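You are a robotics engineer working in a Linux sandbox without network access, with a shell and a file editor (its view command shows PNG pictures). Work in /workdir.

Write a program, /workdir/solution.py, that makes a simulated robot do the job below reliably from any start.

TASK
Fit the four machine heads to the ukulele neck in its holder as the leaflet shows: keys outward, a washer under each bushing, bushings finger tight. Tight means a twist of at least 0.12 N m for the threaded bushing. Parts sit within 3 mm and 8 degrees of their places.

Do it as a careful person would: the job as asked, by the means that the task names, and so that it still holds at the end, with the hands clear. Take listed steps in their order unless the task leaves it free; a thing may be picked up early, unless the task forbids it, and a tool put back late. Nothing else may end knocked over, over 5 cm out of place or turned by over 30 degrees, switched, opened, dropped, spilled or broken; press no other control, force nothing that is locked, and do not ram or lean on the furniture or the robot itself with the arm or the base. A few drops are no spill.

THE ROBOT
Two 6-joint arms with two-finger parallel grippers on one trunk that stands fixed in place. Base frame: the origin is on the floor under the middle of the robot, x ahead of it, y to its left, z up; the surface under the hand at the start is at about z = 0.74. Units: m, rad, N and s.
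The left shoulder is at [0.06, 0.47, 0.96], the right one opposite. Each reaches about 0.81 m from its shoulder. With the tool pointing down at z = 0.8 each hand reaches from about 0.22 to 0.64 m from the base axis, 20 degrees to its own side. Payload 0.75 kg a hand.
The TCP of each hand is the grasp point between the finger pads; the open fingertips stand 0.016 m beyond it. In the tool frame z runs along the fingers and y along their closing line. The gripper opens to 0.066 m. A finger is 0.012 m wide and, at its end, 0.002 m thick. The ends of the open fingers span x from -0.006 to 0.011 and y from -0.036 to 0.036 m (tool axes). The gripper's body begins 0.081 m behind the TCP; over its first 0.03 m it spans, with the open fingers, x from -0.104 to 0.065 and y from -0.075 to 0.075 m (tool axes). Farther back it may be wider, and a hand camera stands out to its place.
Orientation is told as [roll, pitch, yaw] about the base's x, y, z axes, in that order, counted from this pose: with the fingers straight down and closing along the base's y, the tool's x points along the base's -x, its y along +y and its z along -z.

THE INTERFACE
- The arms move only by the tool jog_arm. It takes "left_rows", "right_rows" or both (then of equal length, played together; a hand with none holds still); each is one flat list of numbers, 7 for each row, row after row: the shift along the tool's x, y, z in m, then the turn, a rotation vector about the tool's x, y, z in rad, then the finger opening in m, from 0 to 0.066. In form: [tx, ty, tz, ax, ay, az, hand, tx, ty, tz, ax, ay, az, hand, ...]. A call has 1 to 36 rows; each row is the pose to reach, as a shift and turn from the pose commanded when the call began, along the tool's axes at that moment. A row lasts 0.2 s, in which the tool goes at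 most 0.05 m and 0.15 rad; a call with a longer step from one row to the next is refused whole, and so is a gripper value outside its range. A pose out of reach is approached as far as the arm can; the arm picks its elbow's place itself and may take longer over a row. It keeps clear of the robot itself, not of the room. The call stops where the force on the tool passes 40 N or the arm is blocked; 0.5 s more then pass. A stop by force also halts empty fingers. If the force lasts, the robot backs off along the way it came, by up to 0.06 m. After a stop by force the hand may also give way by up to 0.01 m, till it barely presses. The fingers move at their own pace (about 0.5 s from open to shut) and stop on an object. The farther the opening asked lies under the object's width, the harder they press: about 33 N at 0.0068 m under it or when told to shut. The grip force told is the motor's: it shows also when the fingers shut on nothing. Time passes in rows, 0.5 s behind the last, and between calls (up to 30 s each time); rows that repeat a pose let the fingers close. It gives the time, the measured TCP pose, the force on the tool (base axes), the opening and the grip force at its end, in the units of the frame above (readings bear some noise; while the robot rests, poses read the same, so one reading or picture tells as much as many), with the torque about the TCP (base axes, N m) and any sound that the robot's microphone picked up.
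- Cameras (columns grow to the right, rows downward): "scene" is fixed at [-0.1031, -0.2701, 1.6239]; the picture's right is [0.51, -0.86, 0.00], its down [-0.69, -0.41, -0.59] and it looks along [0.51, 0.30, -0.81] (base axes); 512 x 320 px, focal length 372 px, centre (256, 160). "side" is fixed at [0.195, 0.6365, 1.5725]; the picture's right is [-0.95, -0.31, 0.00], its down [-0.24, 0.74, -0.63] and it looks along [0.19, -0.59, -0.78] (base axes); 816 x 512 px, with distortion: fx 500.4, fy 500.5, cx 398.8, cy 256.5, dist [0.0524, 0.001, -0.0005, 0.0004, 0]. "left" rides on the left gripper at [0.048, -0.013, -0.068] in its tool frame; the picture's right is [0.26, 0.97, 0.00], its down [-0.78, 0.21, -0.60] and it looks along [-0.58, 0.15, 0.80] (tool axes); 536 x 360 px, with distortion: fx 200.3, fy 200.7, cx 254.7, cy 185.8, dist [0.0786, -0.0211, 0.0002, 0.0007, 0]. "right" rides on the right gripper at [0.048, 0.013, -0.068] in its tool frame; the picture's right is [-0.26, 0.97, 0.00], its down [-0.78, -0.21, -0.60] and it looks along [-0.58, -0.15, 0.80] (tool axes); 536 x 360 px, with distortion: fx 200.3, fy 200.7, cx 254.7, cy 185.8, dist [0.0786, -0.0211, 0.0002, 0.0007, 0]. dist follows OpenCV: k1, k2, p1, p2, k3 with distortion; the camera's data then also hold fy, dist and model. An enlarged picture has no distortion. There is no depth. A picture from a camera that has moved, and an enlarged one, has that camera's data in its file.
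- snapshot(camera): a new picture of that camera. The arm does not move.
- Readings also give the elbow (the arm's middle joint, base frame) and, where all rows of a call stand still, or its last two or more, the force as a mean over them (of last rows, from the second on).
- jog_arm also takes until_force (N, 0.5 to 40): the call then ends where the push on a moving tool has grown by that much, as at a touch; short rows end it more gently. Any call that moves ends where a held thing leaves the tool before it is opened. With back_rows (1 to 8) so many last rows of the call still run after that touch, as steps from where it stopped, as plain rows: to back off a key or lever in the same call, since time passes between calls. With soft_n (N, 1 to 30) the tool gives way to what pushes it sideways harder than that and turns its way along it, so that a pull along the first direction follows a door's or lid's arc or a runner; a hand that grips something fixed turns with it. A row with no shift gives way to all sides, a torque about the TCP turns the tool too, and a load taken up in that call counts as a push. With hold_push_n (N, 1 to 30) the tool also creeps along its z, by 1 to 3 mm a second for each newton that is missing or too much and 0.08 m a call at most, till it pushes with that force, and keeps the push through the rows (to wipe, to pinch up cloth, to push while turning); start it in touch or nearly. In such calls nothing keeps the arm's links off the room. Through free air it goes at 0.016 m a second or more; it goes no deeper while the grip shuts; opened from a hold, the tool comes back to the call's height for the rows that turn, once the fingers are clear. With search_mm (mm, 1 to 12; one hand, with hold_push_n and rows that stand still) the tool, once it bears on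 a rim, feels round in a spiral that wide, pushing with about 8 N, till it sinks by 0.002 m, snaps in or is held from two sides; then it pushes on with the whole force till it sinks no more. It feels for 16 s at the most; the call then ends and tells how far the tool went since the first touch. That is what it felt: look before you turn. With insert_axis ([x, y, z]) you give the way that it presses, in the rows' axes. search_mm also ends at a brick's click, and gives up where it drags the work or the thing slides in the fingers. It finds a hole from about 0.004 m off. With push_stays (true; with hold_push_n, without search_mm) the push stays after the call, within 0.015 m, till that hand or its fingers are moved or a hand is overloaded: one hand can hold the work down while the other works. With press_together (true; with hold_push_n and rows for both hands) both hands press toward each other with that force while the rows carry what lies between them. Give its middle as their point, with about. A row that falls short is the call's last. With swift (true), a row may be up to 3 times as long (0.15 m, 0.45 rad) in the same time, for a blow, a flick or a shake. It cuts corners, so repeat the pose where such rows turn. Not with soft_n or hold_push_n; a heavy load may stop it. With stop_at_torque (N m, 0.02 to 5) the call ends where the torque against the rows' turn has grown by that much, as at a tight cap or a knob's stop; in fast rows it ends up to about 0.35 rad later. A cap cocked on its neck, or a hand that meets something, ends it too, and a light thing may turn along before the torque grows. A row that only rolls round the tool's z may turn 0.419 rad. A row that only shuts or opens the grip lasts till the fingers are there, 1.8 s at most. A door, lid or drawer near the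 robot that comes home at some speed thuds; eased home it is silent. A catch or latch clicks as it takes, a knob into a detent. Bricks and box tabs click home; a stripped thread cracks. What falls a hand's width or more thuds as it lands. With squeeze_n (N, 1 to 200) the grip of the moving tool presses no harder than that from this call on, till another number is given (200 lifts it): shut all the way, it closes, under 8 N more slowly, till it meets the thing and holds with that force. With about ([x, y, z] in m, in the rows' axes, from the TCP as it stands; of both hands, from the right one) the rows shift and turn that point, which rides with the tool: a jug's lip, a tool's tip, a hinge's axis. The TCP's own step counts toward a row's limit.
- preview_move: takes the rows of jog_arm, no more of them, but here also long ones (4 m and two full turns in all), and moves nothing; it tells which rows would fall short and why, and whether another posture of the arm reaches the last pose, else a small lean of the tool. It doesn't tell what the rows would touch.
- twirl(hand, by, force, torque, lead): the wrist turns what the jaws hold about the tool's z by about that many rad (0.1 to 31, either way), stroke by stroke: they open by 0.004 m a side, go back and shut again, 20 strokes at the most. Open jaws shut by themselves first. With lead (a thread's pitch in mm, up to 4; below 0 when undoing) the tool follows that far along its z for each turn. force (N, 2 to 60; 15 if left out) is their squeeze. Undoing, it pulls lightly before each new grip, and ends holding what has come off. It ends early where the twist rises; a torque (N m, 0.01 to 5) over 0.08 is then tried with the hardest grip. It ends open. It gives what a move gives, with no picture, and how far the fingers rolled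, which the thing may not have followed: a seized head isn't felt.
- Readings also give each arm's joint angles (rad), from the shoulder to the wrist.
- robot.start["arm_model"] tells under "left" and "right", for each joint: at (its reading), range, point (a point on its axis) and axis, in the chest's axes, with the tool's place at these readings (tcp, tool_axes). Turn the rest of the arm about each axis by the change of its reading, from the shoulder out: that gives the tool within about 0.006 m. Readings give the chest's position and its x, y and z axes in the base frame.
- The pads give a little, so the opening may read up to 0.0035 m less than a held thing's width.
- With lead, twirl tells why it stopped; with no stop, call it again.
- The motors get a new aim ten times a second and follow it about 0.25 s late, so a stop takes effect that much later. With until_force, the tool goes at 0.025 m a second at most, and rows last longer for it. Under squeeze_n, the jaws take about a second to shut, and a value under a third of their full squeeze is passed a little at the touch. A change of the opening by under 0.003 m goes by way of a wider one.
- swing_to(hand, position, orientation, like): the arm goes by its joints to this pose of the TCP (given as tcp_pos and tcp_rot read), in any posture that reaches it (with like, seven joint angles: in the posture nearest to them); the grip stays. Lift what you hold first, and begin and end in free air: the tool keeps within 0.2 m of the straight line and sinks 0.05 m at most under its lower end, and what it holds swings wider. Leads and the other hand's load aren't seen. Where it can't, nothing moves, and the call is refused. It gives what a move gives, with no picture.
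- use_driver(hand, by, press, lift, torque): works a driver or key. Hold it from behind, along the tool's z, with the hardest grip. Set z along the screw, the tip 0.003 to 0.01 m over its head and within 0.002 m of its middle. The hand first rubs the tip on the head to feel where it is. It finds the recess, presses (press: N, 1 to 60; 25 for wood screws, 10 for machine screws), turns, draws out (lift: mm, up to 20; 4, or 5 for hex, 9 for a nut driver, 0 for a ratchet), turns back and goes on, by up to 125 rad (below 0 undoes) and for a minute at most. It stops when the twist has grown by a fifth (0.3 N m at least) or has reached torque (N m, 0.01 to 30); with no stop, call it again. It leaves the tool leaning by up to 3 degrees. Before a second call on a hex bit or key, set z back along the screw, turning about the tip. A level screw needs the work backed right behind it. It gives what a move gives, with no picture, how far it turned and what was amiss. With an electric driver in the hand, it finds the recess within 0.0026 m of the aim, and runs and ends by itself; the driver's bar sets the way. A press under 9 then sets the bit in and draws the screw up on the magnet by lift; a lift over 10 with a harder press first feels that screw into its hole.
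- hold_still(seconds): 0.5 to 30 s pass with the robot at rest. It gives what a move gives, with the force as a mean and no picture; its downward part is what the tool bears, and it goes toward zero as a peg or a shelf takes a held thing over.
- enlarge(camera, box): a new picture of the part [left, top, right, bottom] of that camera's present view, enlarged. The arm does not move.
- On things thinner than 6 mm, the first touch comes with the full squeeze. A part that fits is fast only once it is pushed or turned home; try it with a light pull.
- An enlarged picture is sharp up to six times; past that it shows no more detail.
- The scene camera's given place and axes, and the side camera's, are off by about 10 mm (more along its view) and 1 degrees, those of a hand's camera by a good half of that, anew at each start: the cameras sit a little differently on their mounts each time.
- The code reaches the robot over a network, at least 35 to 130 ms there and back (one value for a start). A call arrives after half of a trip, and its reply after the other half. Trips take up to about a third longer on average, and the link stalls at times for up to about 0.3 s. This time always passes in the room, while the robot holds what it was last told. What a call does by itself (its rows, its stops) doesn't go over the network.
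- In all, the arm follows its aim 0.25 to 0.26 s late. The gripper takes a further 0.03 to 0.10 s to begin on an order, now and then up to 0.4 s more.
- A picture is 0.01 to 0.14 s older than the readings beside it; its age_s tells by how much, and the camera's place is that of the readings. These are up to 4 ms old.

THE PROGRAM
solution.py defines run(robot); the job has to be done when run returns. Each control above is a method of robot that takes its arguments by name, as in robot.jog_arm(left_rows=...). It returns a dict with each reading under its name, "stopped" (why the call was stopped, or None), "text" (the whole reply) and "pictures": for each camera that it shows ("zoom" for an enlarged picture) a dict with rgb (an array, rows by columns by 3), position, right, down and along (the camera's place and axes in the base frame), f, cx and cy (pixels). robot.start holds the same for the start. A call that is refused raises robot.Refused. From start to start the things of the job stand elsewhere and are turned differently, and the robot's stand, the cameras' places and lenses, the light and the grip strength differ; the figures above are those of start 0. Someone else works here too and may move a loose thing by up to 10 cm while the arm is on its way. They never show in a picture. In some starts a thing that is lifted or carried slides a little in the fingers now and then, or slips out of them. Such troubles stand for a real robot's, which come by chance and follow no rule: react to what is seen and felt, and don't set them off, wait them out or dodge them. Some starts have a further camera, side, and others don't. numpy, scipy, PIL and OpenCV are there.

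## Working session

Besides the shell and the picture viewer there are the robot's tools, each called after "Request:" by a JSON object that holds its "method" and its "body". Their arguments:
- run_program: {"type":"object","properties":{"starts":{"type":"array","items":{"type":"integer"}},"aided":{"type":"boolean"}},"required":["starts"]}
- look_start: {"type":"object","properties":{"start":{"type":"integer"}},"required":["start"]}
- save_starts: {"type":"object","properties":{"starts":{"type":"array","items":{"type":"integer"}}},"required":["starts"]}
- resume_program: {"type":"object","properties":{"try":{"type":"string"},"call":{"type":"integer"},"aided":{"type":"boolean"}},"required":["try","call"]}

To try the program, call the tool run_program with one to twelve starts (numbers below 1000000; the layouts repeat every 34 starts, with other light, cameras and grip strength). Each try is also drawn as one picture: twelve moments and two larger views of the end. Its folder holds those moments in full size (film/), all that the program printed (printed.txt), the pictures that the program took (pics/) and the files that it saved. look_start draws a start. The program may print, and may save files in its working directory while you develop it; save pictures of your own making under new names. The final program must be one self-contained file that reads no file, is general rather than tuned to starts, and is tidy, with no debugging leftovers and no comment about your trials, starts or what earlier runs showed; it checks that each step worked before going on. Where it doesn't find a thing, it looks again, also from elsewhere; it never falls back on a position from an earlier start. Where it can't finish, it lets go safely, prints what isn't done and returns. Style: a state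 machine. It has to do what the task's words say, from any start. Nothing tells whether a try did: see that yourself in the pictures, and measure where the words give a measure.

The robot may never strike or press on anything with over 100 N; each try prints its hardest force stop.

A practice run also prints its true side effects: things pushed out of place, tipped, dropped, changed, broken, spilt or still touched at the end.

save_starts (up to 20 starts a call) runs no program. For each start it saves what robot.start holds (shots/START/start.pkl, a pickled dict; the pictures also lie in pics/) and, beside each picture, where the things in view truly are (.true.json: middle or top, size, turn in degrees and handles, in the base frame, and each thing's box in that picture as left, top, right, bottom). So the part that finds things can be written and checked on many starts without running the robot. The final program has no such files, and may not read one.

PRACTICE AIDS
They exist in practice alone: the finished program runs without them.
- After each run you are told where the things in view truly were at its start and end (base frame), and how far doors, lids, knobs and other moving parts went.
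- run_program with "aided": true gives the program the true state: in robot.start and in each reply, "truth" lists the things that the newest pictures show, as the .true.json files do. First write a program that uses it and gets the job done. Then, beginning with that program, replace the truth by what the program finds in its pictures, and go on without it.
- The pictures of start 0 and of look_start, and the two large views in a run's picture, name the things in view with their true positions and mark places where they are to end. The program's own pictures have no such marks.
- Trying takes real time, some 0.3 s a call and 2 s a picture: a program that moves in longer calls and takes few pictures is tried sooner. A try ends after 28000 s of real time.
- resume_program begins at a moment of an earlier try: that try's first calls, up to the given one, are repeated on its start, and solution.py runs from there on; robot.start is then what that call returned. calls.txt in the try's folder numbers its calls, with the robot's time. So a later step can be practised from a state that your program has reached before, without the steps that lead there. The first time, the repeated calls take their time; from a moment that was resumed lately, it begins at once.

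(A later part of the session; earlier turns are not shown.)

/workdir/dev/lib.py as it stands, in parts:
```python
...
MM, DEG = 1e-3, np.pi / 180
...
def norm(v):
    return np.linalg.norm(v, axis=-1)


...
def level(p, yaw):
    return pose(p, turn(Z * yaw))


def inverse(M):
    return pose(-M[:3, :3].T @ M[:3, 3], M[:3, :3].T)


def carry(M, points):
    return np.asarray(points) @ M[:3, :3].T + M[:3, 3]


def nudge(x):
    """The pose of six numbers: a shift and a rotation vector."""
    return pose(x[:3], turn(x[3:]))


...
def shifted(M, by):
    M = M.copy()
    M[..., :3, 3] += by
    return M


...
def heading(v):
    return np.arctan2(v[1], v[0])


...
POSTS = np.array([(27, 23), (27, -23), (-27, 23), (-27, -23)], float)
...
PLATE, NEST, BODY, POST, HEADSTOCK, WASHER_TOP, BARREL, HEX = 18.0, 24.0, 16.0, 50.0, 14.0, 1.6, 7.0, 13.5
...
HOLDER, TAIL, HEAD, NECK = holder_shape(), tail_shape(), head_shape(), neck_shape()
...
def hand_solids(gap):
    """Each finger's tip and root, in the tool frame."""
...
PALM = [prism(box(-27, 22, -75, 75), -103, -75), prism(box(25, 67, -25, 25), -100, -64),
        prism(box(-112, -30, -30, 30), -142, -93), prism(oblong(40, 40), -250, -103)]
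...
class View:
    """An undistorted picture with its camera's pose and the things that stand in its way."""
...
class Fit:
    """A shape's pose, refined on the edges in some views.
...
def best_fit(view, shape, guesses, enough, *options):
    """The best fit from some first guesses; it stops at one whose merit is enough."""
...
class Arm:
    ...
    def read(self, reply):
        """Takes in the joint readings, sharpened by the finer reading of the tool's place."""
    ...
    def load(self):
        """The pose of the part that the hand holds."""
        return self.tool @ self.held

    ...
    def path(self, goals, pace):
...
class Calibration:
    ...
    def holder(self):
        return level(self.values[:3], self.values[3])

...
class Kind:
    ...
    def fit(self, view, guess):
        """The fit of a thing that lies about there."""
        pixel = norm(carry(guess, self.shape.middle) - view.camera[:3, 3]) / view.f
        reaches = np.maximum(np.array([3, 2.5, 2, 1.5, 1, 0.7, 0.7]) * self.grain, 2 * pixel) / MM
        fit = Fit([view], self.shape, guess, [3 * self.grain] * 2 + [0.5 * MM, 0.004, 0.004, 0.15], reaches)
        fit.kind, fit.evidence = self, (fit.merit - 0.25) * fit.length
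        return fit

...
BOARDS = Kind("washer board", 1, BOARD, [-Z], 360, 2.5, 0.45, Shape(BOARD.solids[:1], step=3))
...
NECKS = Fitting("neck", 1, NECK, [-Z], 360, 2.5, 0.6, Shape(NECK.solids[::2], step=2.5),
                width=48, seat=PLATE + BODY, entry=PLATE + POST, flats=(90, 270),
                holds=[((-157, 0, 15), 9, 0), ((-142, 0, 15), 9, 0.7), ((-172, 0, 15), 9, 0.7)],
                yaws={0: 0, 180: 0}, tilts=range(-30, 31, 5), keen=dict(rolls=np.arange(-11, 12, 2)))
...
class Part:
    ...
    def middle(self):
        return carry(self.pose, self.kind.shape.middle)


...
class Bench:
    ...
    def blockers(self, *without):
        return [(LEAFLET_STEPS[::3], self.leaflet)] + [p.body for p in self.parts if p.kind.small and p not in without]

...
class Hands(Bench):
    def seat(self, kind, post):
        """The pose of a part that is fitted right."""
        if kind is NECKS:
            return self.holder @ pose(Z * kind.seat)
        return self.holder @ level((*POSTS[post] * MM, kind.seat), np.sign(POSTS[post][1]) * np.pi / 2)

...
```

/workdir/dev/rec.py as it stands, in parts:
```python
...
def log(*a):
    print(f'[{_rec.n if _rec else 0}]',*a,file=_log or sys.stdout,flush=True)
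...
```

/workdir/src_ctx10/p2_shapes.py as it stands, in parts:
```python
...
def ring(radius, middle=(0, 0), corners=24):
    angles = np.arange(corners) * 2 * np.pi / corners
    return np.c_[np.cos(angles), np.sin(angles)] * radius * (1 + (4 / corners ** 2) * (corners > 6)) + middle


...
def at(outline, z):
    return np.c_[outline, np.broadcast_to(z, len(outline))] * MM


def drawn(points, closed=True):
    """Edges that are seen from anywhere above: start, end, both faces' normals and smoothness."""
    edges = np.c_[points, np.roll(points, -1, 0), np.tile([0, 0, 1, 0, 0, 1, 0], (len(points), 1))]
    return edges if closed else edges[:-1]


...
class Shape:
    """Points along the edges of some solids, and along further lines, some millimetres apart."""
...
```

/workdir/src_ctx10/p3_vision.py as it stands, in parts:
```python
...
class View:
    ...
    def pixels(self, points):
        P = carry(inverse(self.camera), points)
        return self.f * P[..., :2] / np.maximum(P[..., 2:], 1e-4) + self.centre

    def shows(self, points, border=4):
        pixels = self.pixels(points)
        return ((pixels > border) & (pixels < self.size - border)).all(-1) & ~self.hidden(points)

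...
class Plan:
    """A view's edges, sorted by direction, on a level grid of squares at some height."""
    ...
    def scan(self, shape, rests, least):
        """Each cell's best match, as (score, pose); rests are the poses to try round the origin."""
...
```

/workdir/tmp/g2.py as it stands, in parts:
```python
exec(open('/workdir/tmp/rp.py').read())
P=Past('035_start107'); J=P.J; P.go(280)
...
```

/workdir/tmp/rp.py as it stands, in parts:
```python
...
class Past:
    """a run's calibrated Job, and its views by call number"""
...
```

View /workdir/tmp/m.png

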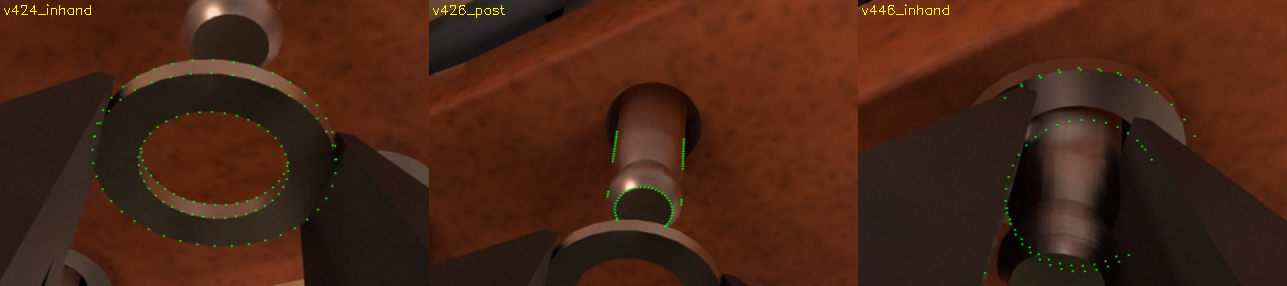

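```bash
cd /workdir && for s in 141 121; do echo == $s; grep -E "\] neck|SETBACK|PLAN neck|inhand neck" runs/036_start$s/log.txt | sed -E 's/ +/ /g' | cut -c1-190 | head -42; done
```

```text
== 141
[252] PLAN neck left post 0 cost 0.8 from [392.18 144.22 754.03] lean 0 tilt 10 to [555.74 23.23 773.64] lean 0
[262] inhand neck merit 0.81 0.0451 [ 0.09 -0.08 0.69] mm [ 0.19 -0.23 -0.07] deg
[262] PLAN neck left post 0 cost 0.7 held to [555.74 23.23 773.64] lean 0
[265] inhand neck merit 0.82 0.0451 [ 0.12 -0.08 0.17] mm [ 0.03 -0.11 -0.04] deg
[268] neck 0.45 holder 0.63 off [ 3.47 -2.39 46.6 ] mm [ 3.21 -0.55 0.32] deg from guess [ 3.02 -2.35 0.39] mm [ 3.12 -0.35 0.1 ] deg
[277] neck 0.41 holder 0.71 off [-2.05 -1.27 40.34] mm [-1.85 -1.38 -1.93] deg from guess [-1.71 -0.78 0.63] mm [-0.9 -1.24 -1.74] deg
[290] neck 0.35 holder 0.69 off [ 0.73 0.58 40.93] mm [-0.02 -1.43 -0.34] deg from guess [ 0.71 -0.26 3.14] mm [-0.35 -1.29 -0.36] deg
[292] neck 0.19 holder 0.71 off [-2.6 6.45 25.04] mm [1.23 0.93 1.03] deg from guess [-0.45 3.52 -5.85] mm [1.1 0.82 0.67] deg
[292] SETBACK the neck isn't seen over the holder
[294] inhand neck merit 0.82 0.0451 [-1.28 3.55 3.85] mm [-1.77 0.01 2.08] deg
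[295] PLAN neck left post 0 cost 0.9 held to [555.74 23.23 773.64] lean 0
[299] inhand neck merit 0.84 0.0451 [0.01 0.05 0.06] mm [-0. -0.03 0.02] deg
[302] neck 0.49 holder 0.70 off [ 1.05 0.96 47.5 ] mm [ 0.97 -0.89 0.94] deg from guess [-0.62 -1.41 -2.18] mm [ 0.65 -0.59 0.54] deg
[308] neck 0.57 holder 0.65 off [ 0.01 1.52 39.67] mm [-0.19 0.56 -0.6 ] deg from guess [0.26 0.93 1.19] mm [-0.74 0.59 -0.4 ] deg
[315] neck 0.56 holder 0.65 off [ 0.32 0.7 40.02] mm [-0.29 0.17 0.47] deg from guess [0.64 0.17 0.54] mm [-0.1 0.23 0.07] deg
[317] neck 0.59 holder 0.66 off [-0.71 2.39 33.82] mm [ 0.34 -0.22 0.19] deg from guess [-0.34 -0.2 -0.07] mm [ 0.08 0.13 -0.05] deg
[317] SETBACK the neck catches on the posts
[319] inhand neck merit 0.79 0.0451 [0.13 0.32 0.7 ] mm [ 0.14 -0.41 -0.22] deg
[320] PLAN neck left post 0 cost 0.9 held to [555.74 23.23 773.64] lean 0
[324] inhand neck merit 0.84 0.0451 [0.07 0.19 0.07] mm [-0.04 -0.03 0.06] deg
[327] neck 0.43 holder 0.67 off [ 3.41 -1.82 47.8 ] mm [ 1.46 -1.66 0.4 ] deg from guess [ 2.59 -2.32 -0.1 ] mm [ 0.9 -1.4 0.47] deg
[333] neck 0.41 holder 0.65 off [-1.15 -0.45 39.83] mm [-0. 0.8 -1.58] deg from guess [-0.67 -0.05 1.41] mm [ 0.09 0.62 -1.51] deg
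[337] neck 0.45 holder 0.67 off [ 0.7 -0.75 42.85] mm [-0.2 -1.31 -0.5 ] deg from guess [ 0.39 -0.5 3.97] mm [-0.39 -1.33 -0.43] deg
[339] neck 0.39 holder 0.65 off [-0.58 1.33 36.48] mm [ 0.16 -1.64 0. ] deg from guess [ 0.43 -0.66 3.19] mm [-0.47 -1.31 -0.2 ] deg
[339] SETBACK the neck catches on the posts
[341] inhand neck merit 0.84 0.0451 [-2.19 3.61 -1.54] mm [-0.05 0.98 1.68] deg
[342] PLAN neck left post 0 cost 1.2 held to [555.74 23.23 773.64] lean 0
[346] inhand neck merit 0.81 0.0425 [-2.76 -0.4 12.38] mm [-0.16 -2.3 -0.1 ] deg
[349] neck 0.55 holder 0.64 off [-2.33 -1.05 54.73] mm [-0.59 -2.25 0.3 ] deg from guess [-0.57 -0.46 -2.09] mm [0.03 0.17 0.14] deg
[352] neck 0.38 holder 0.69 off [ 2.31 -1.71 42.98] mm [ 0.36 -0.97 -1.07] deg from guess [ 2.7 -1.92 3.32] mm [ 0.35 -0.82 -1.07] deg
[354] neck 0.43 holder 0.66 off [-0.91 0.43 36.69] mm [ 1.22 -0.44 -0.34] deg from guess [-1.17 0.23 -0.84] mm [ 1.12 -0.41 -0.35] deg
[356] neck 0.36 holder 0.68 off [ 1.53 -1.09 29.87] mm [-0.46 0.29 0.07] deg from guess [ 0.47 -0.52 0.92] mm [-0.22 0.35 0.01] deg
[362] neck 0.39 holder 0.59 off [ 0.41 -0.02 15.5 ] mm [-0.33 0.18 0.2 ] deg from guess [0.13 0.49 2.49] mm [-0.87 -0.5 0.83] deg
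[368] neck 0.36 holder 0.60 off [ 0.36 -0.68 12.83] mm [ 0.31 -0.26 -0.35] deg from guess [ 0.61 -0.43 1.41] mm [-0.1 -0.56 -0.17] deg
[381] neck 0.31 holder 0.61 off [-1.1 1.92 -2.8 ] mm [2.19 2.61 0.2 ] deg from guess [-1.47 1.73 -4.77] mm [1.09 1.61 0.97] deg
[384] neck 0.36 holder 0.62 off [ 0.72 -1.09 2.02] mm [ 0.32 -0.64 -0.31] deg from guess [ 0.72 -1.09 2.02] mm [ 0.32 -0.64 -0.31] deg
[412] SETBACK the washer doesn't sit right
== 121
[298] PLAN neck left post 0 cost 0.4 from [321.95 202.37 755.7 ] lean 0 tilt 0 to [504.52 68.52 775.09] lean 0
[305] inhand neck merit 0.87 0.0444 [-1.56 -0.8 7.81] mm [-0.07 -1.75 -0.3 ] deg
[305] PLAN neck left post 0 cost 0.3 held to [504.52 68.52 775.09] lean 0
[308] inhand neck merit 0.86 0.0444 [ 0.19 -0.02 0.28] mm [-0.01 -0.17 -0.02] deg
[311] neck 0.60 holder 0.57 off [ 3.12 -2.35 43.55] mm [-1.03 -0.4 -0.3 ] deg from guess [ 0.42 -0.77 -0.35] mm [-0.78 -0.34 -0.17] deg
[317] neck 0.56 holder 0.61 off [ 0.04 0.26 39.82] mm [-0.37 -0.18 0.36] deg from guess [0.19 0.26 1.54] mm [-0.02 -0.15 0.03] deg
[322] neck 0.58 holder 0.60 off [ 0.27 0.42 38.54] mm [ 0.13 -0.18 0.34] deg from guess [-0.15 0.07 0.14] mm [0.09 0.09 0.07] deg
[324] neck 0.55 holder 0.61 off [ 0.53 0.5 31.34] mm [ 0.42 -0.03 -0.1 ] deg from guess [-0.13 -0.18 -0.34] mm [-0.07 -0.07 0. ] deg
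[328] neck 0.29 holder 0.60 off [ 2.79 0.28 18.45] mm [ 1.76 -1.8 -0.47] deg from guess [ 2.44 -0.41 5.27] mm [ 1.75 -1.84 -0.66] deg
[328] SETBACK the neck isn't seen over the holder
[330] inhand neck merit 0.88 0.0441 [ 0.14 0.12 11.86] mm [ 0.79 -3.95 -0.06] deg
[331] PLAN neck left post 0 cost 0.4 held to [504.52 68.52 775.09] lean 0
[335] inhand neck merit 0.88 0.0441 [0.07 0.2 0.54] mm [-0.01 -0.19 0.06] deg
[338] neck 0.53 holder 0.59 off [ 0.59 0.9 45.56] mm [-0.56 -0.98 0.14] deg from guess [-0.23 -0.86 -1.1 ] mm [-0.73 -0.58 -0.18] deg
[342] neck 0.58 holder 0.62 off [ 0.41 0.63 40.07] mm [-0.14 0.13 0.01] deg from guess [0.93 0.33 2. ] mm [-0.01 0.03 -0.03] deg
[346] neck 0.55 holder 0.61 off [ 0.54 -0.21 38.79] mm [ 0.06 -0.15 0.25] deg from guess [0.12 0.15 0.53] mm [ 0.08 -0.02 0.15] deg
[348] neck 0.60 holder 0.54 off [ 1.13 -1.05 31.81] mm [ 0.13 -0.56 -0.41] deg from guess [0.06 0.06 0.28] mm [-0.15 -0.12 -0.08] deg
[356] neck 0.55 holder 0.63 off [-0.34 0.34 12.41] mm [-0.07 0.06 0.04] deg from guess [-0.41 0.15 1.36] mm [ 0.05 -0.02 0.07] deg
[360] neck 0.58 holder 0.61 off [-0.14 -0.81 9.57] mm [-0.43 0.21 0.16] deg from guess [0.05 0.03 0.03] mm [ 0.06 0.06 -0.04] deg
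[364] neck 0.57 holder 0.63 off [-0.07 -0.49 0.43] mm [-0.21 0.08 0.05] deg from guess [-0.27 0.23 0.5 ] mm [ 0.23 -0.14 0.07] deg
[367] neck 0.55 holder 0.62 off [ 0.11 -0.67 0.64] mm [-0.59 0.1 0.05] deg from guess [ 0.11 -0.67 0.64] mm [-0.59 0.1 0.05] deg
[946] SETBACK the bushing is no longer there
```

```bash
cd /workdir && python3 tmp/mont.py tmp/m.png 3 1.0 runs/036_start141/v268_neck.jpg runs/036_start141/v277_neck.jpg runs/036_start141/v292_neck.jpg runs/036_start141/v315_neck.jpg runs/036_start121/v324_neck.jpg runs/036_start121/v328_neck.jpg; for d in runs/03[56]*; do echo -n "$(basename $d): "; grep -E "\] neck " $d/log.txt | awk '{printf "%s ",$3}'; echo; done; sed -n '/^class Fit/,/^class Plan/p' src/p3_vision.py | tail -28
```

```text
035_start103: 0.55 0.54 0.55 0.57 0.53 0.50 0.46 0.54 
035_start104: 0.54 0.55 0.57 0.58 0.51 0.47 0.51 0.49 
035_start106: 0.54 0.61 0.62 0.60 0.55 0.53 0.57 0.59 
035_start107: 
036_start102: 0.50 0.53 0.53 0.54 0.48 0.49 0.51 0.50 
036_start109: 0.52 0.52 0.55 0.57 0.55 0.57 0.50 0.51 
036_start110: 0.57 0.56 0.57 0.55 0.60 0.55 0.55 0.52 
036_start111: 0.58 0.53 0.60 0.56 0.55 0.56 0.58 0.58 
036_start112: 0.62 0.62 0.64 0.63 0.54 0.55 0.52 0.52 
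036_start114: 0.60 0.54 0.53 0.55 0.55 0.56 0.55 0.53 
036_start117: 0.47 0.49 0.52 0.52 0.51 0.50 0.50 0.47 
036_start118: 0.42 0.42 0.42 0.40 0.41 0.42 0.40 0.42 
036_start119: 0.46 0.51 0.45 0.46 0.45 0.46 0.44 0.44 
036_start120: 0.53 0.49 0.52 0.44 0.51 0.49 0.50 0.50 
036_start121: 0.60 0.56 0.58 0.55 0.29 0.53 0.58 0.55 0.60 0.55 0.58 0.57 0.55 
036_start141: 0.45 0.41 0.35 0.19 0.49 0.57 0.56 0.59 0.43 0.41 0.45 0.39 0.55 0.38 0.43 0.36 0.39 0.36 0.31 0.36 
            J, offset, found, length = map(np.concatenate, zip(*(view.edges(shape, M, reach) for view in views)))
            off = np.r_[M[:3, 3] - guess[:3, 3], turn_vector(M[:3, :3] @ guess[:3, :3].T)]
            step = np.zeros(6)
            for width in (0.8, 0.55, 0.4, 0.3):
                miss = (offset - J @ step) / (width * reach)
                weight = found * length / (1 + miss ** 2) ** 2 / (4 * MM * (0.3 * reach) ** 2)
                self.information = J.T * weight @ J
                step = np.linalg.solve(self.information + prior, J.T @ (weight * offset) - prior @ off)
            M = pose(M[:3, 3] + step[:3], turn(step[3:]) @ M[:3, :3])
        self.pose, self.length = M, length.sum()
        matched = found * length * (abs(offset - J @ step) < 0.5 * reach)
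        self.quality = matched.sum() / (self.length + 1e-9)
        # The merit also counts the quality among the edges of the direction that matches worst.
        shares = (J[:, :3] @ views[0].camera[:3, :2] @ ring(1, corners=16)[:8].T) ** 4
        self.merit = (self.quality + (matched @ shares / (length @ shares + 1e-9)).min()) / 2


def best_fit(view, shape, guesses, enough, *options):
    """The best fit from some first guesses; it stops at one whose merit is enough."""
    fits = []
    for guess in guesses:
        fits.append(Fit([view], shape, guess, *options))
        if fits[-1].merit > enough:
            break
    return max(fits, key=lambda fit: fit.merit)


class Plan:
```

View /workdir/tmp/m.png

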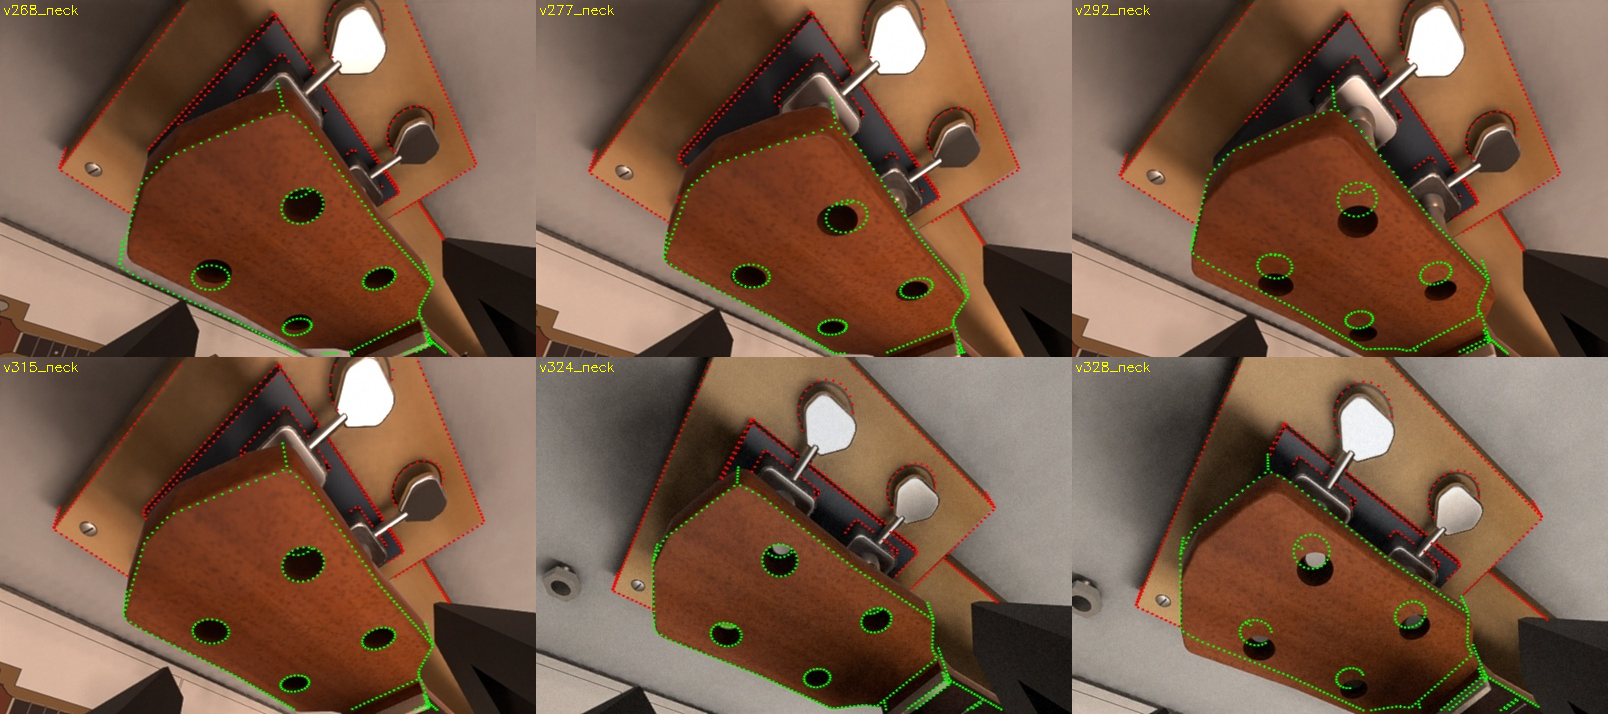

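```bash
cd /workdir && sed -n '/^class Shape/,$p' src/p2_shapes.py; grep -n "def fmt" -A3 dev/rec.py; cat > tmp/nk.py <<'EOF'
exec(open('/workdir/tmp/rp.py').read())
import glob
V=[]
for d in sorted(glob.glob('/workdir/runs/03[56]*')):
    lines=[l for l in open(d+'/log.txt') if '] neck ' in l]
    if not lines: continue
    P=Past(os.path.basename(d)); J=P.J
    for l in lines:
        n=int(l[1:l.index(']')]); v=[float(x) for x in re.findall(r'-?\d+\.\d*',l[l.index('off'):])]
        f=lambda v:nudge(np.r_[np.array(v[:3])*MM,np.array(v[3:6])*DEG])
        guess=J.seat(NECKS,0)@f(v[:6])@inverse(f(v[6:]))
        view=P.view(n); arm=J.arms[1-J.arms.index(P.arm)]
        view.blockers.append((hand_solids(arm.gap)+PALM,arm.tool))
        V.append((os.path.basename(d),n,dict(rgb=view.rgb,f=view.f,cx=view.centre[0]+.5,cy=view.centre[1]+.5),view.camera,P.arm.gap,P.arm.tool,arm.gap,arm.tool,guess,J.holder))
    del P
pickle.dump(V,open('/workdir/tmp/necks.pkl','wb')); print(len(V))
EOF
time python3 tmp/nk.py
```

```text
class Shape:
    """Points along the edges of some solids, and along further lines, some millimetres apart."""

    def __init__(self, solids, lines=(), step=1.5):
        self.solids, self.step, self.cache = solids, step * MM, {}
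        edges = np.vstack([solid.edges() for solid in solids] + list(lines))
        runs = edges[:, 3:6] - edges[:, :3]
        counts = np.maximum(1, np.round(norm(runs) / self.step)).astype(int)
        index = np.repeat(np.arange(len(edges)), counts)
        share = np.concatenate([(np.arange(n) + 0.5) / n for n in counts])
        self.points = edges[index, :3] + runs[index] * share[:, None]
        self.tangents, self.lengths = unit(runs[index]), (norm(runs) / counts)[index]
        self.faces, self.smooth = edges[index, 6:12].reshape(-1, 2, 3), edges[index, 12] > 0
        self.corners = np.vstack([edges[:, :3], edges[:, 3:6]])
        self.middle = (self.corners.min(0) + self.corners.max(0)) / 2
        self.size = norm(self.corners - self.middle).max()

    def seen(self, eye):
        """The indices of the points that show from a place in the shape's frame."""
        facing = np.einsum("nij,nj->ni", self.faces, eye - self.points) > 0
        index = np.flatnonzero(np.where(self.smooth, facing.sum(1) == 1, facing.any(1)))
        lifted = self.points[index] + 0.15 * MM * unit(self.faces[index].sum(1))
        return index[~hidden_by(self.solids, lifted, eye)]

    def sketch(self, eye, count=110):
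        """Some of the seen points, spread evenly over the picture; near places share one answer."""
        key = tuple(np.round(unit(eye - self.middle) * 8))
        if key not in self.cache:
            index = self.seen(self.middle + unit(key) * norm(eye - self.middle))
            flat = (self.points[index] @ swing(Z, unit(key)))[:, :2]
            index = index[np.sort(np.unique(np.round(flat / self.step), axis=0, return_index=True)[1])]
            self.cache[key] = index[np.linspace(0, len(index) - 1, min(count, len(index))).astype(int)]
        return self.cache[key]
55:def fmt(M): return '%s mm %s deg'%(np.round(M[:3,3]*1000,2),np.round(turn_vector(M[:3,:3])/DEG,2))
56-def snap(name,v,*pairs):
57-    im=v.rgb[...,::-1].copy()
58-    for (shape,M),col in zip(pairs,itertools.cycle(((0,255,0),(0,0,255),(255,200,0),(255,0,255)))):
137
real	2m43.724s
user	2m32.895s
sys	0m3.515s
```

```bash
cd /workdir && sed -n '/^def drawn/,/^$/p;/^def prism/,/^$/p;/^def ring/,/^$/p' src/p2_shapes.py; cat > tmp/nk2.py <<'EOF'
exec(open('/workdir/tmp/rp.py').read())
V=pickle.load(open('/workdir/tmp/necks.pkl','rb'))
HOLES=Shape([], [drawn(at(ring(7.05,post),HEADSTOCK)) for post in POSTS], step=1.2)
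rng=np.random.default_rng(0)
def A(view,g): return Fit([view],NECK,g,[3*MM]*3+[1*DEG]*3,[6,5,4,3,2,1.5,1,.7,.7])
def B(view,g): return best_fit(view,NECK,[shifted(g,Z*h*MM) for h in (0,4,8,12,-4)],.99,[2*MM]*3+[.7*DEG]*3,[3,2,1.5,1,.7,.7])
def C(view,g):
    h=best_fit(view,HOLES,[shifted(g,Z*h*MM) for h in (0,7,14)],.8,[3*MM]*3+[.5*DEG]*3,[5,4,3,2,1.5,1,.7])
    f=Fit([view],NECK,h.pose,[2*MM]*3+[1*DEG]*3,[2,1.5,1,.7,.7]); f.h=h.merit; return f
R=[]
for run,n,pic,cam,wg,wt,g,t,guess,H in V:
    view=View(pic,cam,[(hand_solids(wg),wt),(hand_solids(g)+PALM,t)])
    row=[]
    for G in (guess,guess@nudge(np.r_[rng.normal(size=3)*[1.5,1.5,3]*MM-[0,0,.002],rng.normal(size=3)*.6*DEG])):
        row+=[m(view,G) for m in (A,B,C)]
    best=max(row,key=lambda f:f.merit); d=[norm((f.pose-best.pose)[:3,3])*1000 for f in row]; R.append(d)
    if max(d[2],d[5])>1 or '141' in run or n==328: print(run[-3:],n,'best %.2f'%best.merit,' '.join('%.2f/%.1f'%(f.merit,x) for f,x in zip(row,d)),'holes %.2f %.2f'%(row[2].h,row[5].h))
R=np.array(R); print((R>1).mean(0).round(2),np.median(R,0).round(2))
EOF
time python3 tmp/nk2.py
```

```text
def ring(radius, middle=(0, 0), corners=24):
    angles = np.arange(corners) * 2 * np.pi / corners
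    return np.c_[np.cos(angles), np.sin(angles)] * radius * (1 + (4 / corners ** 2) * (corners > 6)) + middle

def drawn(points, closed=True):
    """Edges that are seen from anywhere above: start, end, both faces' normals and smoothness."""
    edges = np.c_[points, np.roll(points, -1, 0), np.tile([0, 0, 1, 0, 0, 1, 0], (len(points), 1))]
    return edges if closed else edges[:-1]

def prism(outline, z0, z1, holes=(), rims=("lower", "upper"), top=None):
    return Solid(at(outline, z0), at(outline if top is None else top, z1), holes, rims)

106 333 best 0.60 0.58/0.4 0.59/0.4 0.59/0.4 0.59/0.3 0.60/0.0 0.24/3.4 holes 0.63 0.23
110 300 best 0.60 0.60/0.0 0.60/0.0 0.59/1.9 0.60/0.0 0.60/0.1 0.58/1.4 holes 0.61 0.62
118 286 best 0.45 0.42/0.0 0.44/0.3 0.43/2.0 0.41/0.2 0.45/0.0 0.44/2.1 holes 0.57 0.58
120 284 best 0.51 0.44/2.6 0.51/0.0 0.50/1.3 0.23/4.8 0.44/0.9 0.51/1.5 holes 0.90 0.63
120 289 best 0.50 0.50/0.0 0.50/0.0 0.50/0.0 0.25/4.5 0.49/0.2 0.20/3.2 holes 0.47 0.27
121 328 best 0.57 0.30/6.8 0.53/0.7 0.57/0.0 0.26/8.8 0.38/0.8 0.33/3.2 holes 0.48 0.43
141 268 best 0.61 0.45/4.4 0.58/0.2 0.57/0.2 0.59/0.2 0.61/0.0 0.57/0.2 holes 0.97 0.94
141 277 best 0.52 0.41/3.0 0.37/6.0 0.52/0.0 0.29/5.2 0.33/2.3 0.52/0.0 holes 0.80 0.82
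141 290 best 0.59 0.34/3.9 0.35/3.5 0.59/0.0 0.27/6.7 0.31/11.4 0.23/7.6 holes 0.59 0.19
141 292 best 0.57 0.20/9.0 0.33/3.9 0.57/0.0 0.20/9.0 0.38/3.4 0.57/0.0 holes 0.59 0.80
141 302 best 0.58 0.49/0.9 0.58/0.0 0.58/0.1 0.55/0.3 0.58/0.0 0.15/14.1 holes 0.92 0.17
141 308 best 0.57 0.57/0.0 0.40/2.0 0.56/0.0 0.28/2.8 0.40/4.0 0.56/0.0 holes 0.99 0.93
141 315 best 0.57 0.38/2.9 0.56/0.1 0.56/0.1 0.31/11.3 0.38/2.7 0.57/0.0 holes 0.99 0.89
141 317 best 0.60 0.59/0.0 0.60/0.0 0.59/0.0 0.40/2.9 0.59/0.0 0.59/0.0 holes 0.97 0.95
141 327 best 0.56 0.42/4.2 0.56/0.0 0.54/0.0 0.41/5.1 0.53/0.1 0.54/0.0 holes 1.00 0.89
141 333 best 0.56 0.41/2.7 0.40/2.4 0.54/0.0 0.28/4.1 0.56/0.0 0.54/0.0 holes 0.98 0.93
141 337 best 0.58 0.44/3.2 0.38/3.8 0.58/0.0 0.38/4.0 0.43/5.1 0.58/0.0 holes 0.93 0.94
141 339 best 0.54 0.37/4.2 0.38/5.4 0.54/0.0 0.37/4.3 0.38/4.2 0.54/0.0 holes 0.92 0.92
141 349 best 0.56 0.55/0.0 0.56/0.0 0.56/0.0 0.36/6.1 0.45/2.0 0.55/0.0 holes 0.84 0.82
141 352 best 0.58 0.40/3.4 0.58/0.0 0.57/0.0 0.24/6.3 0.35/4.9 0.57/0.0 holes 0.99 0.91
141 354 best 0.56 0.41/2.6 0.42/2.4 0.55/0.0 0.42/2.4 0.38/5.8 0.56/0.0 holes 0.86 0.87
141 356 best 0.54 0.37/2.8 0.38/2.8 0.54/0.0 0.37/3.4 0.37/3.6 0.54/0.0 holes 0.88 0.55
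141 362 best 0.47 0.39/3.2 0.38/3.8 0.47/0.0 0.38/3.1 0.39/3.6 0.23/3.4 holes 0.55 0.34
141 368 best 0.53 0.35/3.8 0.39/5.5 0.53/0.0 0.35/3.8 0.39/5.5 0.28/10.8 holes 0.52 0.28
141 381 best 0.48 0.32/1.6 0.39/4.7 0.48/0.0 0.34/6.3 0.40/4.9 0.48/0.0 holes 0.56 0.55
141 384 best 0.50 0.39/3.4 0.50/0.0 0.50/0.0 0.38/3.7 0.41/5.1 0.50/0.1 holes 0.63 0.64
[0.26 0.19 0.02 0.36 0.25 0.07] [0.09 0.04 0.05 0.17 0.12 0.06]
real	1m56.682s
user	1m55.339s
sys	0m0.602s
```

```bash
cd /workdir && python3 - <<'EOF'
s=open('tmp/nk2.py').read()
s=s.replace("R=[]\n","""def B(view,g,r=[2,1.5,1,.7,.7]):
    S=(Fit([view],HOLES,shifted(g,Z*h*MM),[3*MM]*3+[.5*DEG]*3,[5,4,3,2,1.5,1]).pose for h in (0,7,14,-5))
    return best_fit(view,NECK,[g,*S],1,[2*MM]*3+[1*DEG]*3,r)
def C(view,g):
    f=B(view,g,[3,2,2,1.5,1,.7,.7]); f.h=0; return f
R=[]
""").replace("if max(d[2],d[5])>1 or '141' in run or n==328","if max(d[1],d[2],d[4],d[5])>.8")
open('tmp/nk3.py','w').write(s)
EOF
time python3 tmp/nk3.py
```

```text
103 252 best 0.57 0.55/1.6 0.57/0.0 0.55/1.6 0.55/1.6 0.57/0.0 0.55/1.6 holes 0.00 0.00
103 256 best 0.60 0.54/1.8 0.60/0.0 0.60/0.0 0.59/0.1 0.60/0.0 0.55/1.6 holes 0.00 0.00
103 262 best 0.60 0.55/1.9 0.60/0.1 0.55/1.7 0.57/1.8 0.60/0.0 0.55/1.8 holes 0.00 0.00
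103 264 best 0.58 0.57/1.7 0.58/0.0 0.57/1.6 0.57/1.6 0.58/0.0 0.57/1.6 holes 0.00 0.00
110 305 best 0.56 0.56/1.0 0.56/0.0 0.56/1.0 0.30/7.3 0.54/0.6 0.54/0.9 holes 0.00 0.00
110 312 best 0.57 0.54/1.2 0.57/0.0 0.57/0.0 0.30/7.8 0.57/0.0 0.54/1.2 holes 0.00 0.00
111 283 best 0.57 0.56/1.4 0.57/0.0 0.56/1.3 0.56/1.4 0.54/1.0 0.56/1.3 holes 0.00 0.00
111 287 best 0.59 0.56/1.6 0.59/0.0 0.55/1.5 0.55/1.7 0.58/0.0 0.57/1.9 holes 0.00 0.00
111 289 best 0.60 0.58/1.4 0.60/0.0 0.57/1.4 0.57/1.4 0.60/0.0 0.60/0.0 holes 0.00 0.00
117 253 best 0.53 0.49/1.0 0.50/0.9 0.50/0.9 0.50/1.0 0.50/0.9 0.53/0.0 holes 0.00 0.00
120 266 best 0.54 0.53/0.9 0.54/0.0 0.53/0.7 0.53/1.0 0.53/0.8 0.54/0.8 holes 0.00 0.00
120 284 best 0.51 0.44/1.2 0.50/0.1 0.50/0.2 0.23/5.6 0.51/0.0 0.44/1.3 holes 0.00 0.00
120 289 best 0.51 0.50/0.0 0.51/0.0 0.50/0.0 0.25/4.5 0.21/3.2 0.36/5.6 holes 0.00 0.00
121 328 best 0.57 0.30/6.7 0.57/0.1 0.57/0.2 0.26/8.7 0.33/3.0 0.57/0.0 holes 0.00 0.00
141 290 best 0.59 0.34/4.0 0.59/0.0 0.58/1.9 0.27/6.7 0.21/7.8 0.24/7.6 holes 0.00 0.00
141 292 best 0.59 0.20/9.9 0.57/1.8 0.58/0.0 0.20/10.0 0.56/1.8 0.59/0.0 holes 0.00 0.00
141 362 best 0.47 0.39/3.2 0.47/0.0 0.47/0.0 0.38/3.1 0.23/3.4 0.38/5.9 holes 0.00 0.00
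141 368 best 0.52 0.35/3.8 0.52/0.0 0.52/0.0 0.35/3.7 0.26/6.3 0.38/3.7 holes 0.00 0.00
[0.26 0.01 0.06 0.36 0.05 0.09] [0.07 0.01 0.02 0.14 0.02 0.02]
real	3m34.532s
user	3m30.617s
sys	0m0.697s
```

```bash
cd /workdir && echo == 109; grep -E "candidate washer board|examine washer board|SETBACK|candidate neck|examine neck" runs/036_start109/log.txt | sed -E 's/ +/ /g' | cut -c1-150 | head -60
```

```text
== 109
[42] candidate neck merit 0.86 lean 0
[43] examine neck merit 0.90 len 2373 lean 0 [289.17 328.1 752.34] [-0.38 -0.28 0.5 ] mm [0.25 0.19 0.04] deg 
[65] SETBACK the washer board wasn't found
[72] candidate neck merit 0.91 lean 0
[73] examine neck merit 0.89 len 2346 lean 0 [288.77 328.27 754.26] [-0.17 -0.21 -0.16] mm [ 0.1 -0.34 -0.11] deg 
[95] SETBACK the washer board wasn't found
[102] candidate neck merit 0.90 lean 0
[103] examine neck merit 0.91 len 2315 lean 1 [289.52 327.99 752.43] [-0.3 -0.24 0.25] mm [ 0.26 0.16 -0. ] deg 
[125] SETBACK the washer board wasn't found
[129] candidate washer board merit 0.55 lean 0
[130] examine washer board merit 0.78 len 1027 lean 0 [276.48 -94.08 747.22] [ 0.53 -0.25 0.12] mm [0.04 0.01 0.03] deg 
[133] candidate neck merit 0.88 lean 0
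[134] examine neck merit 0.90 len 2345 lean 1 [289.11 328.13 752.36] [-0.16 -0.24 0.34] mm [0.26 0.19 0.01] deg 
[384] examine neck merit 0.91 len 1401 lean 0 [288.79 328.27 753.21] [-0.74 0.73 -1.28] mm [-0.28 0.16 0.04] deg 
[546] SETBACK stopped in row 4 (left hand): the held thing left the tool; the commanded pose is now the measured one
[550] SETBACK the washer isn't seen in the fingers
[592] SETBACK the washer board wasn't found
[596] candidate washer board merit 0.69 lean 0
[597] examine washer board merit 0.84 len 1045 lean 0 [276.62 -94.07 747.08] [ 0.43 -0.15 0.17] mm [0.06 0.06 0.07] deg 
```

```bash
cd /workdir && sed -n '/^class Plan/,$p' src/p3_vision.py; cat > tmp/bd.py <<'EOF'
exec(open('/workdir/tmp/rp.py').read())
P=Past('036_start109'); J=P.J
true=level((.2765,-.094,J.holder[2,3]),-82*DEG); ims=[]
for n in [k for k in list(range(39,66))+[129] if P.calls[k][0]=='enlarge']:
    v=P.view(n)
    if v.f>210: continue
    share=v.shows(carry(true,BOARDS.outline.points)).mean()
    plane=Plan(v,(.2,-.2),(.36,0),J.holder[2,3]+BOARDS.outline.middle[2],BOARDS.grain,200)
    ms=plane.scan(BOARDS.outline,[shifted(M,Z*J.holder[2,3]) for M in BOARDS.lies[0]],0.2)[:3]
    f=BOARDS.fit(v,true)
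    print(n,P.arm.side,'share %.2f'%share,'true fit %.2f'%f.merit,[(round(float(s),2),np.round((M-true)[:2,3]*1000).tolist(),round(heading(M[:,0])/DEG),round(BOARDS.fit(v,M).merit,2)) for s,M in ms])
    im=v.rgb[...,::-1].copy()
    for p in v.pixels(carry(true,BOARDS.outline.corners[:4])): cv2.circle(im,tuple(int(x) for x in p),3,(0,255,0),1)
    cv2.imwrite('/workdir/tmp/rp/b%03d.jpg'%n,im)
EOF
rm -f tmp/rp/b*.jpg; python3 tmp/bd.py; python3 tmp/mont.py tmp/m.png 4 0.75 $(ls tmp/rp/b*.jpg | sed -n '1,7p;$p')
```

```text
class Plan:
    """A view's edges, sorted by direction, on a level grid of squares at some height."""

    CELL = 20

    def __init__(self, view, low, high, z, grain, pad=90):
        self.view, self.low, self.z, self.grain, self.pad = view, np.array(low), z, grain, pad
        self.counts = np.ceil((np.array(high) - low) / grain).astype(int)
        grid = np.dstack(np.meshgrid(*(np.arange(-self.pad, n + self.pad) for n in self.counts)))
        points = np.dstack([grid * grain + low, np.full(grid.shape[:2], z)])
        coarse = points[2::4, 2::4]
        self.open = view.shows(coarse.reshape(-1, 3), 1).reshape(coarse.shape[:2]).astype(np.uint8)
        self.open = cv2.resize(self.open, None, fx=4, fy=4, interpolation=cv2.INTER_NEAREST)
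        self.open = cv2.erode(np.pad(self.open, (0, 4))[:grid.shape[0], :grid.shape[1]], np.ones((5, 5)))
        if not self.open.any():
            self.maps, self.busy = np.zeros((8, *self.open.shape), np.int8), self.open
            return
        fine = view.f * grain / np.median(norm(points[self.open > 0] - view.camera[:3, 3]))
        image = cv2.GaussianBlur(sample(view.image(max(0.5, 0.45 * fine)), view.pixels(points)), (0, 0), 0.6)
        gx, gy = slopes(image)
        angle = np.arctan2(2 * (gx * gy).sum(2), (gx * gx - gy * gy).sum(2)) / 2
        strength, step = np.sqrt((gx * gx + gy * gy).sum(2)), np.dstack([np.cos(angle), np.sin(angle)])
        ahead, behind = (sample(strength, grid + self.pad + step * k) for k in (1, -1))
        sharp = strength - np.minimum(*(sample(strength, grid + self.pad + step * k) for k in (2.5, -2.5)))
        floor = 0.004 + np.quantile(strength[self.open > 0], 0.35)
        edge = (strength >= np.maximum(ahead, behind)) * self.open * np.clip(sharp / floor / 2.5 - 0.3, 0, 1)
        maps = []
        for k in range(8):
            near = np.clip(1.7 - abs(wrap(angle - k * np.pi / 8, np.pi)) / (np.pi / 12), 0, 1)
            maps.append(cv2.GaussianBlur(cv2.dilate((edge * near).astype(np.float32), np.ones((3, 3))), (0, 0), 0.8))
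        maps = np.array(maps)
        self.maps = np.round(100 * (maps - 0.7 * maps.mean(0) - 0.3 * np.roll(maps, 4, 0))).astype(np.int8)
        self.busy = cv2.blur(edge.astype(np.float32), (21, 21))

    def cast(self, points):
        """The squares in which the camera sees these points."""
        eye = self.view.camera[:3, 3]
        flat = eye[:2] + (points[..., :2] - eye[:2]) * (eye[2] - self.z) / np.maximum(eye[2] - points[..., 2:], 0.01)
        return (flat - self.low) / self.grain + self.pad

    def trace(self, shape, M, shifts=0):
        """The squares and the directions of a shape's seen edges."""
        index = shape.sketch((self.view.camera[:3, 3] - M[:3, 3]) @ M[:3, :3])
        points = carry(M, shape.points[index]) + shifts
        squares = self.cast(points)
        along = self.cast(points + 1e-4 * shape.tangents[index] @ M[:3, :3].T) - squares
        bins = np.round(np.arctan2(along[..., 1], along[..., 0]) * 8 / np.pi + 4).astype(int) % 8
        return np.round(squares).astype(int), bins

    def best(self, shape, rests, shifts):
        """The best match of a tall shape, whose looks change too much from place to place for a scan."""
        matches = []
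        for rest in rests:
            squares, bins = self.trace(shape, rest, shifts[:, None])
            squares = np.clip(squares, 0, np.array(self.maps.shape[:0:-1]) - 1)
            scores = self.maps[bins, squares[..., 1], squares[..., 0]].mean(1) / 65
            matches.append((scores.max(), shifted(rest, shifts[scores.argmax()])))
        return max(matches, key=lambda match: match[0])

    def scan(self, shape, rests, least):
        """Each cell's best match, as (score, pose); rests are the poses to try round the origin."""
        matches = []
        windows = np.lib.stride_tricks.sliding_window_view(self.maps, (2 * self.CELL,) * 2, (1, 2))
        limit = np.array(windows.shape[2:0:-1]) - 1
        for cell in itertools.product(*(range(0, n, 2 * self.CELL) for n in self.counts)):
            x, y = np.array(cell) + self.pad
            region = np.s_[y:y + 2 * self.CELL, x:x + 2 * self.CELL]
            if shape.size < self.CELL * 2 * self.grain and (self.busy[region] * self.open[region]).max() < 0.025:
                continue
            middle = np.r_[(np.array(cell) + self.CELL) * self.grain + self.low, 0]
            best = least, None
            for rest in rests:
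                M = shifted(rest, middle)
                squares, bins = self.trace(shape, M)
                corner = np.clip(squares - self.CELL, 0, limit)
                # The edges along the main direction and those across it have to match both.
                waves = np.exp(0.25j * np.pi * bins)
                along = (waves * waves.sum().conj()).real > 0
                scores = np.minimum(*(windows[bins[group], corner[group, 1], corner[group, 0]].sum(0, dtype=np.int16)
                                      / np.float32(65 * group.sum() + 1) for group in (along, ~along)))
                row, column = divmod(scores.argmax(), 2 * self.CELL)
                score = float(scores[row, column])
                if score > best[0]:
                    best = score, shifted(M, np.array([column - self.CELL, row - self.CELL, 0]) * self.grain)
            if best[1] is not None:
                matches.append(best)
        return sorted(matches, key=lambda match: -match[0])


def spun(rest, yaws):
    return [level((0, 0, 0), yaw) @ rest for yaw in yaws]


39 right share 0.78 true fit 0.53 [(0.84, [1.0, -4.0], 97, np.float64(0.25)), (0.53, [6.0, -39.0], -87, np.float64(0.22)), (0.35, [36.0, -34.0], 10, np.float64(0.17))]
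42 left share 0.39 true fit 0.72 [(0.36, [-54.0, 31.0], 6, np.float64(0.34)), (0.34, [26.0, 44.0], -175, np.float64(0.38))]
46 right share 0.42 true fit 0.80 [(0.36, [116.0, -34.0], -84, np.float64(0.11)), (0.3, [4.0, 1.0], -84, np.float64(0.8)), (0.3, [108.0, 46.0], -94, np.float64(0.11))]
48 right share 0.00 true fit 0.00 []
51 left share 0.00 true fit 0.00 []
54 right share 0.84 true fit 0.55 [(0.82, [1.0, -1.0], 97, np.float64(0.35)), (0.59, [4.0, -39.0], -87, np.float64(0.23)), (0.41, [38.0, -74.0], 179, np.float64(0.15))]
57 left share 0.68 true fit 0.71 [(0.7, [-2.0, 1.0], -84, np.float64(0.71)), (0.33, [26.0, 39.0], 6, np.float64(0.37))]
60 right share 0.40 true fit 0.81 [(0.4, [116.0, -34.0], -87, np.float64(0.11)), (0.32, [113.0, 46.0], -90, np.float64(0.08)), (0.26, [9.0, -1.0], 101, np.float64(0.33))]
62 right share 0.00 true fit 0.00 []
65 left share 0.00 true fit 0.00 []
129 right share 0.77 true fit 0.55 [(0.74, [1.0, -1.0], 97, np.float64(0.36)), (0.57, [6.0, -39.0], -87, np.float64(0.22)), (0.36, [116.0, -44.0], 94, np.float64(0.09))]
```

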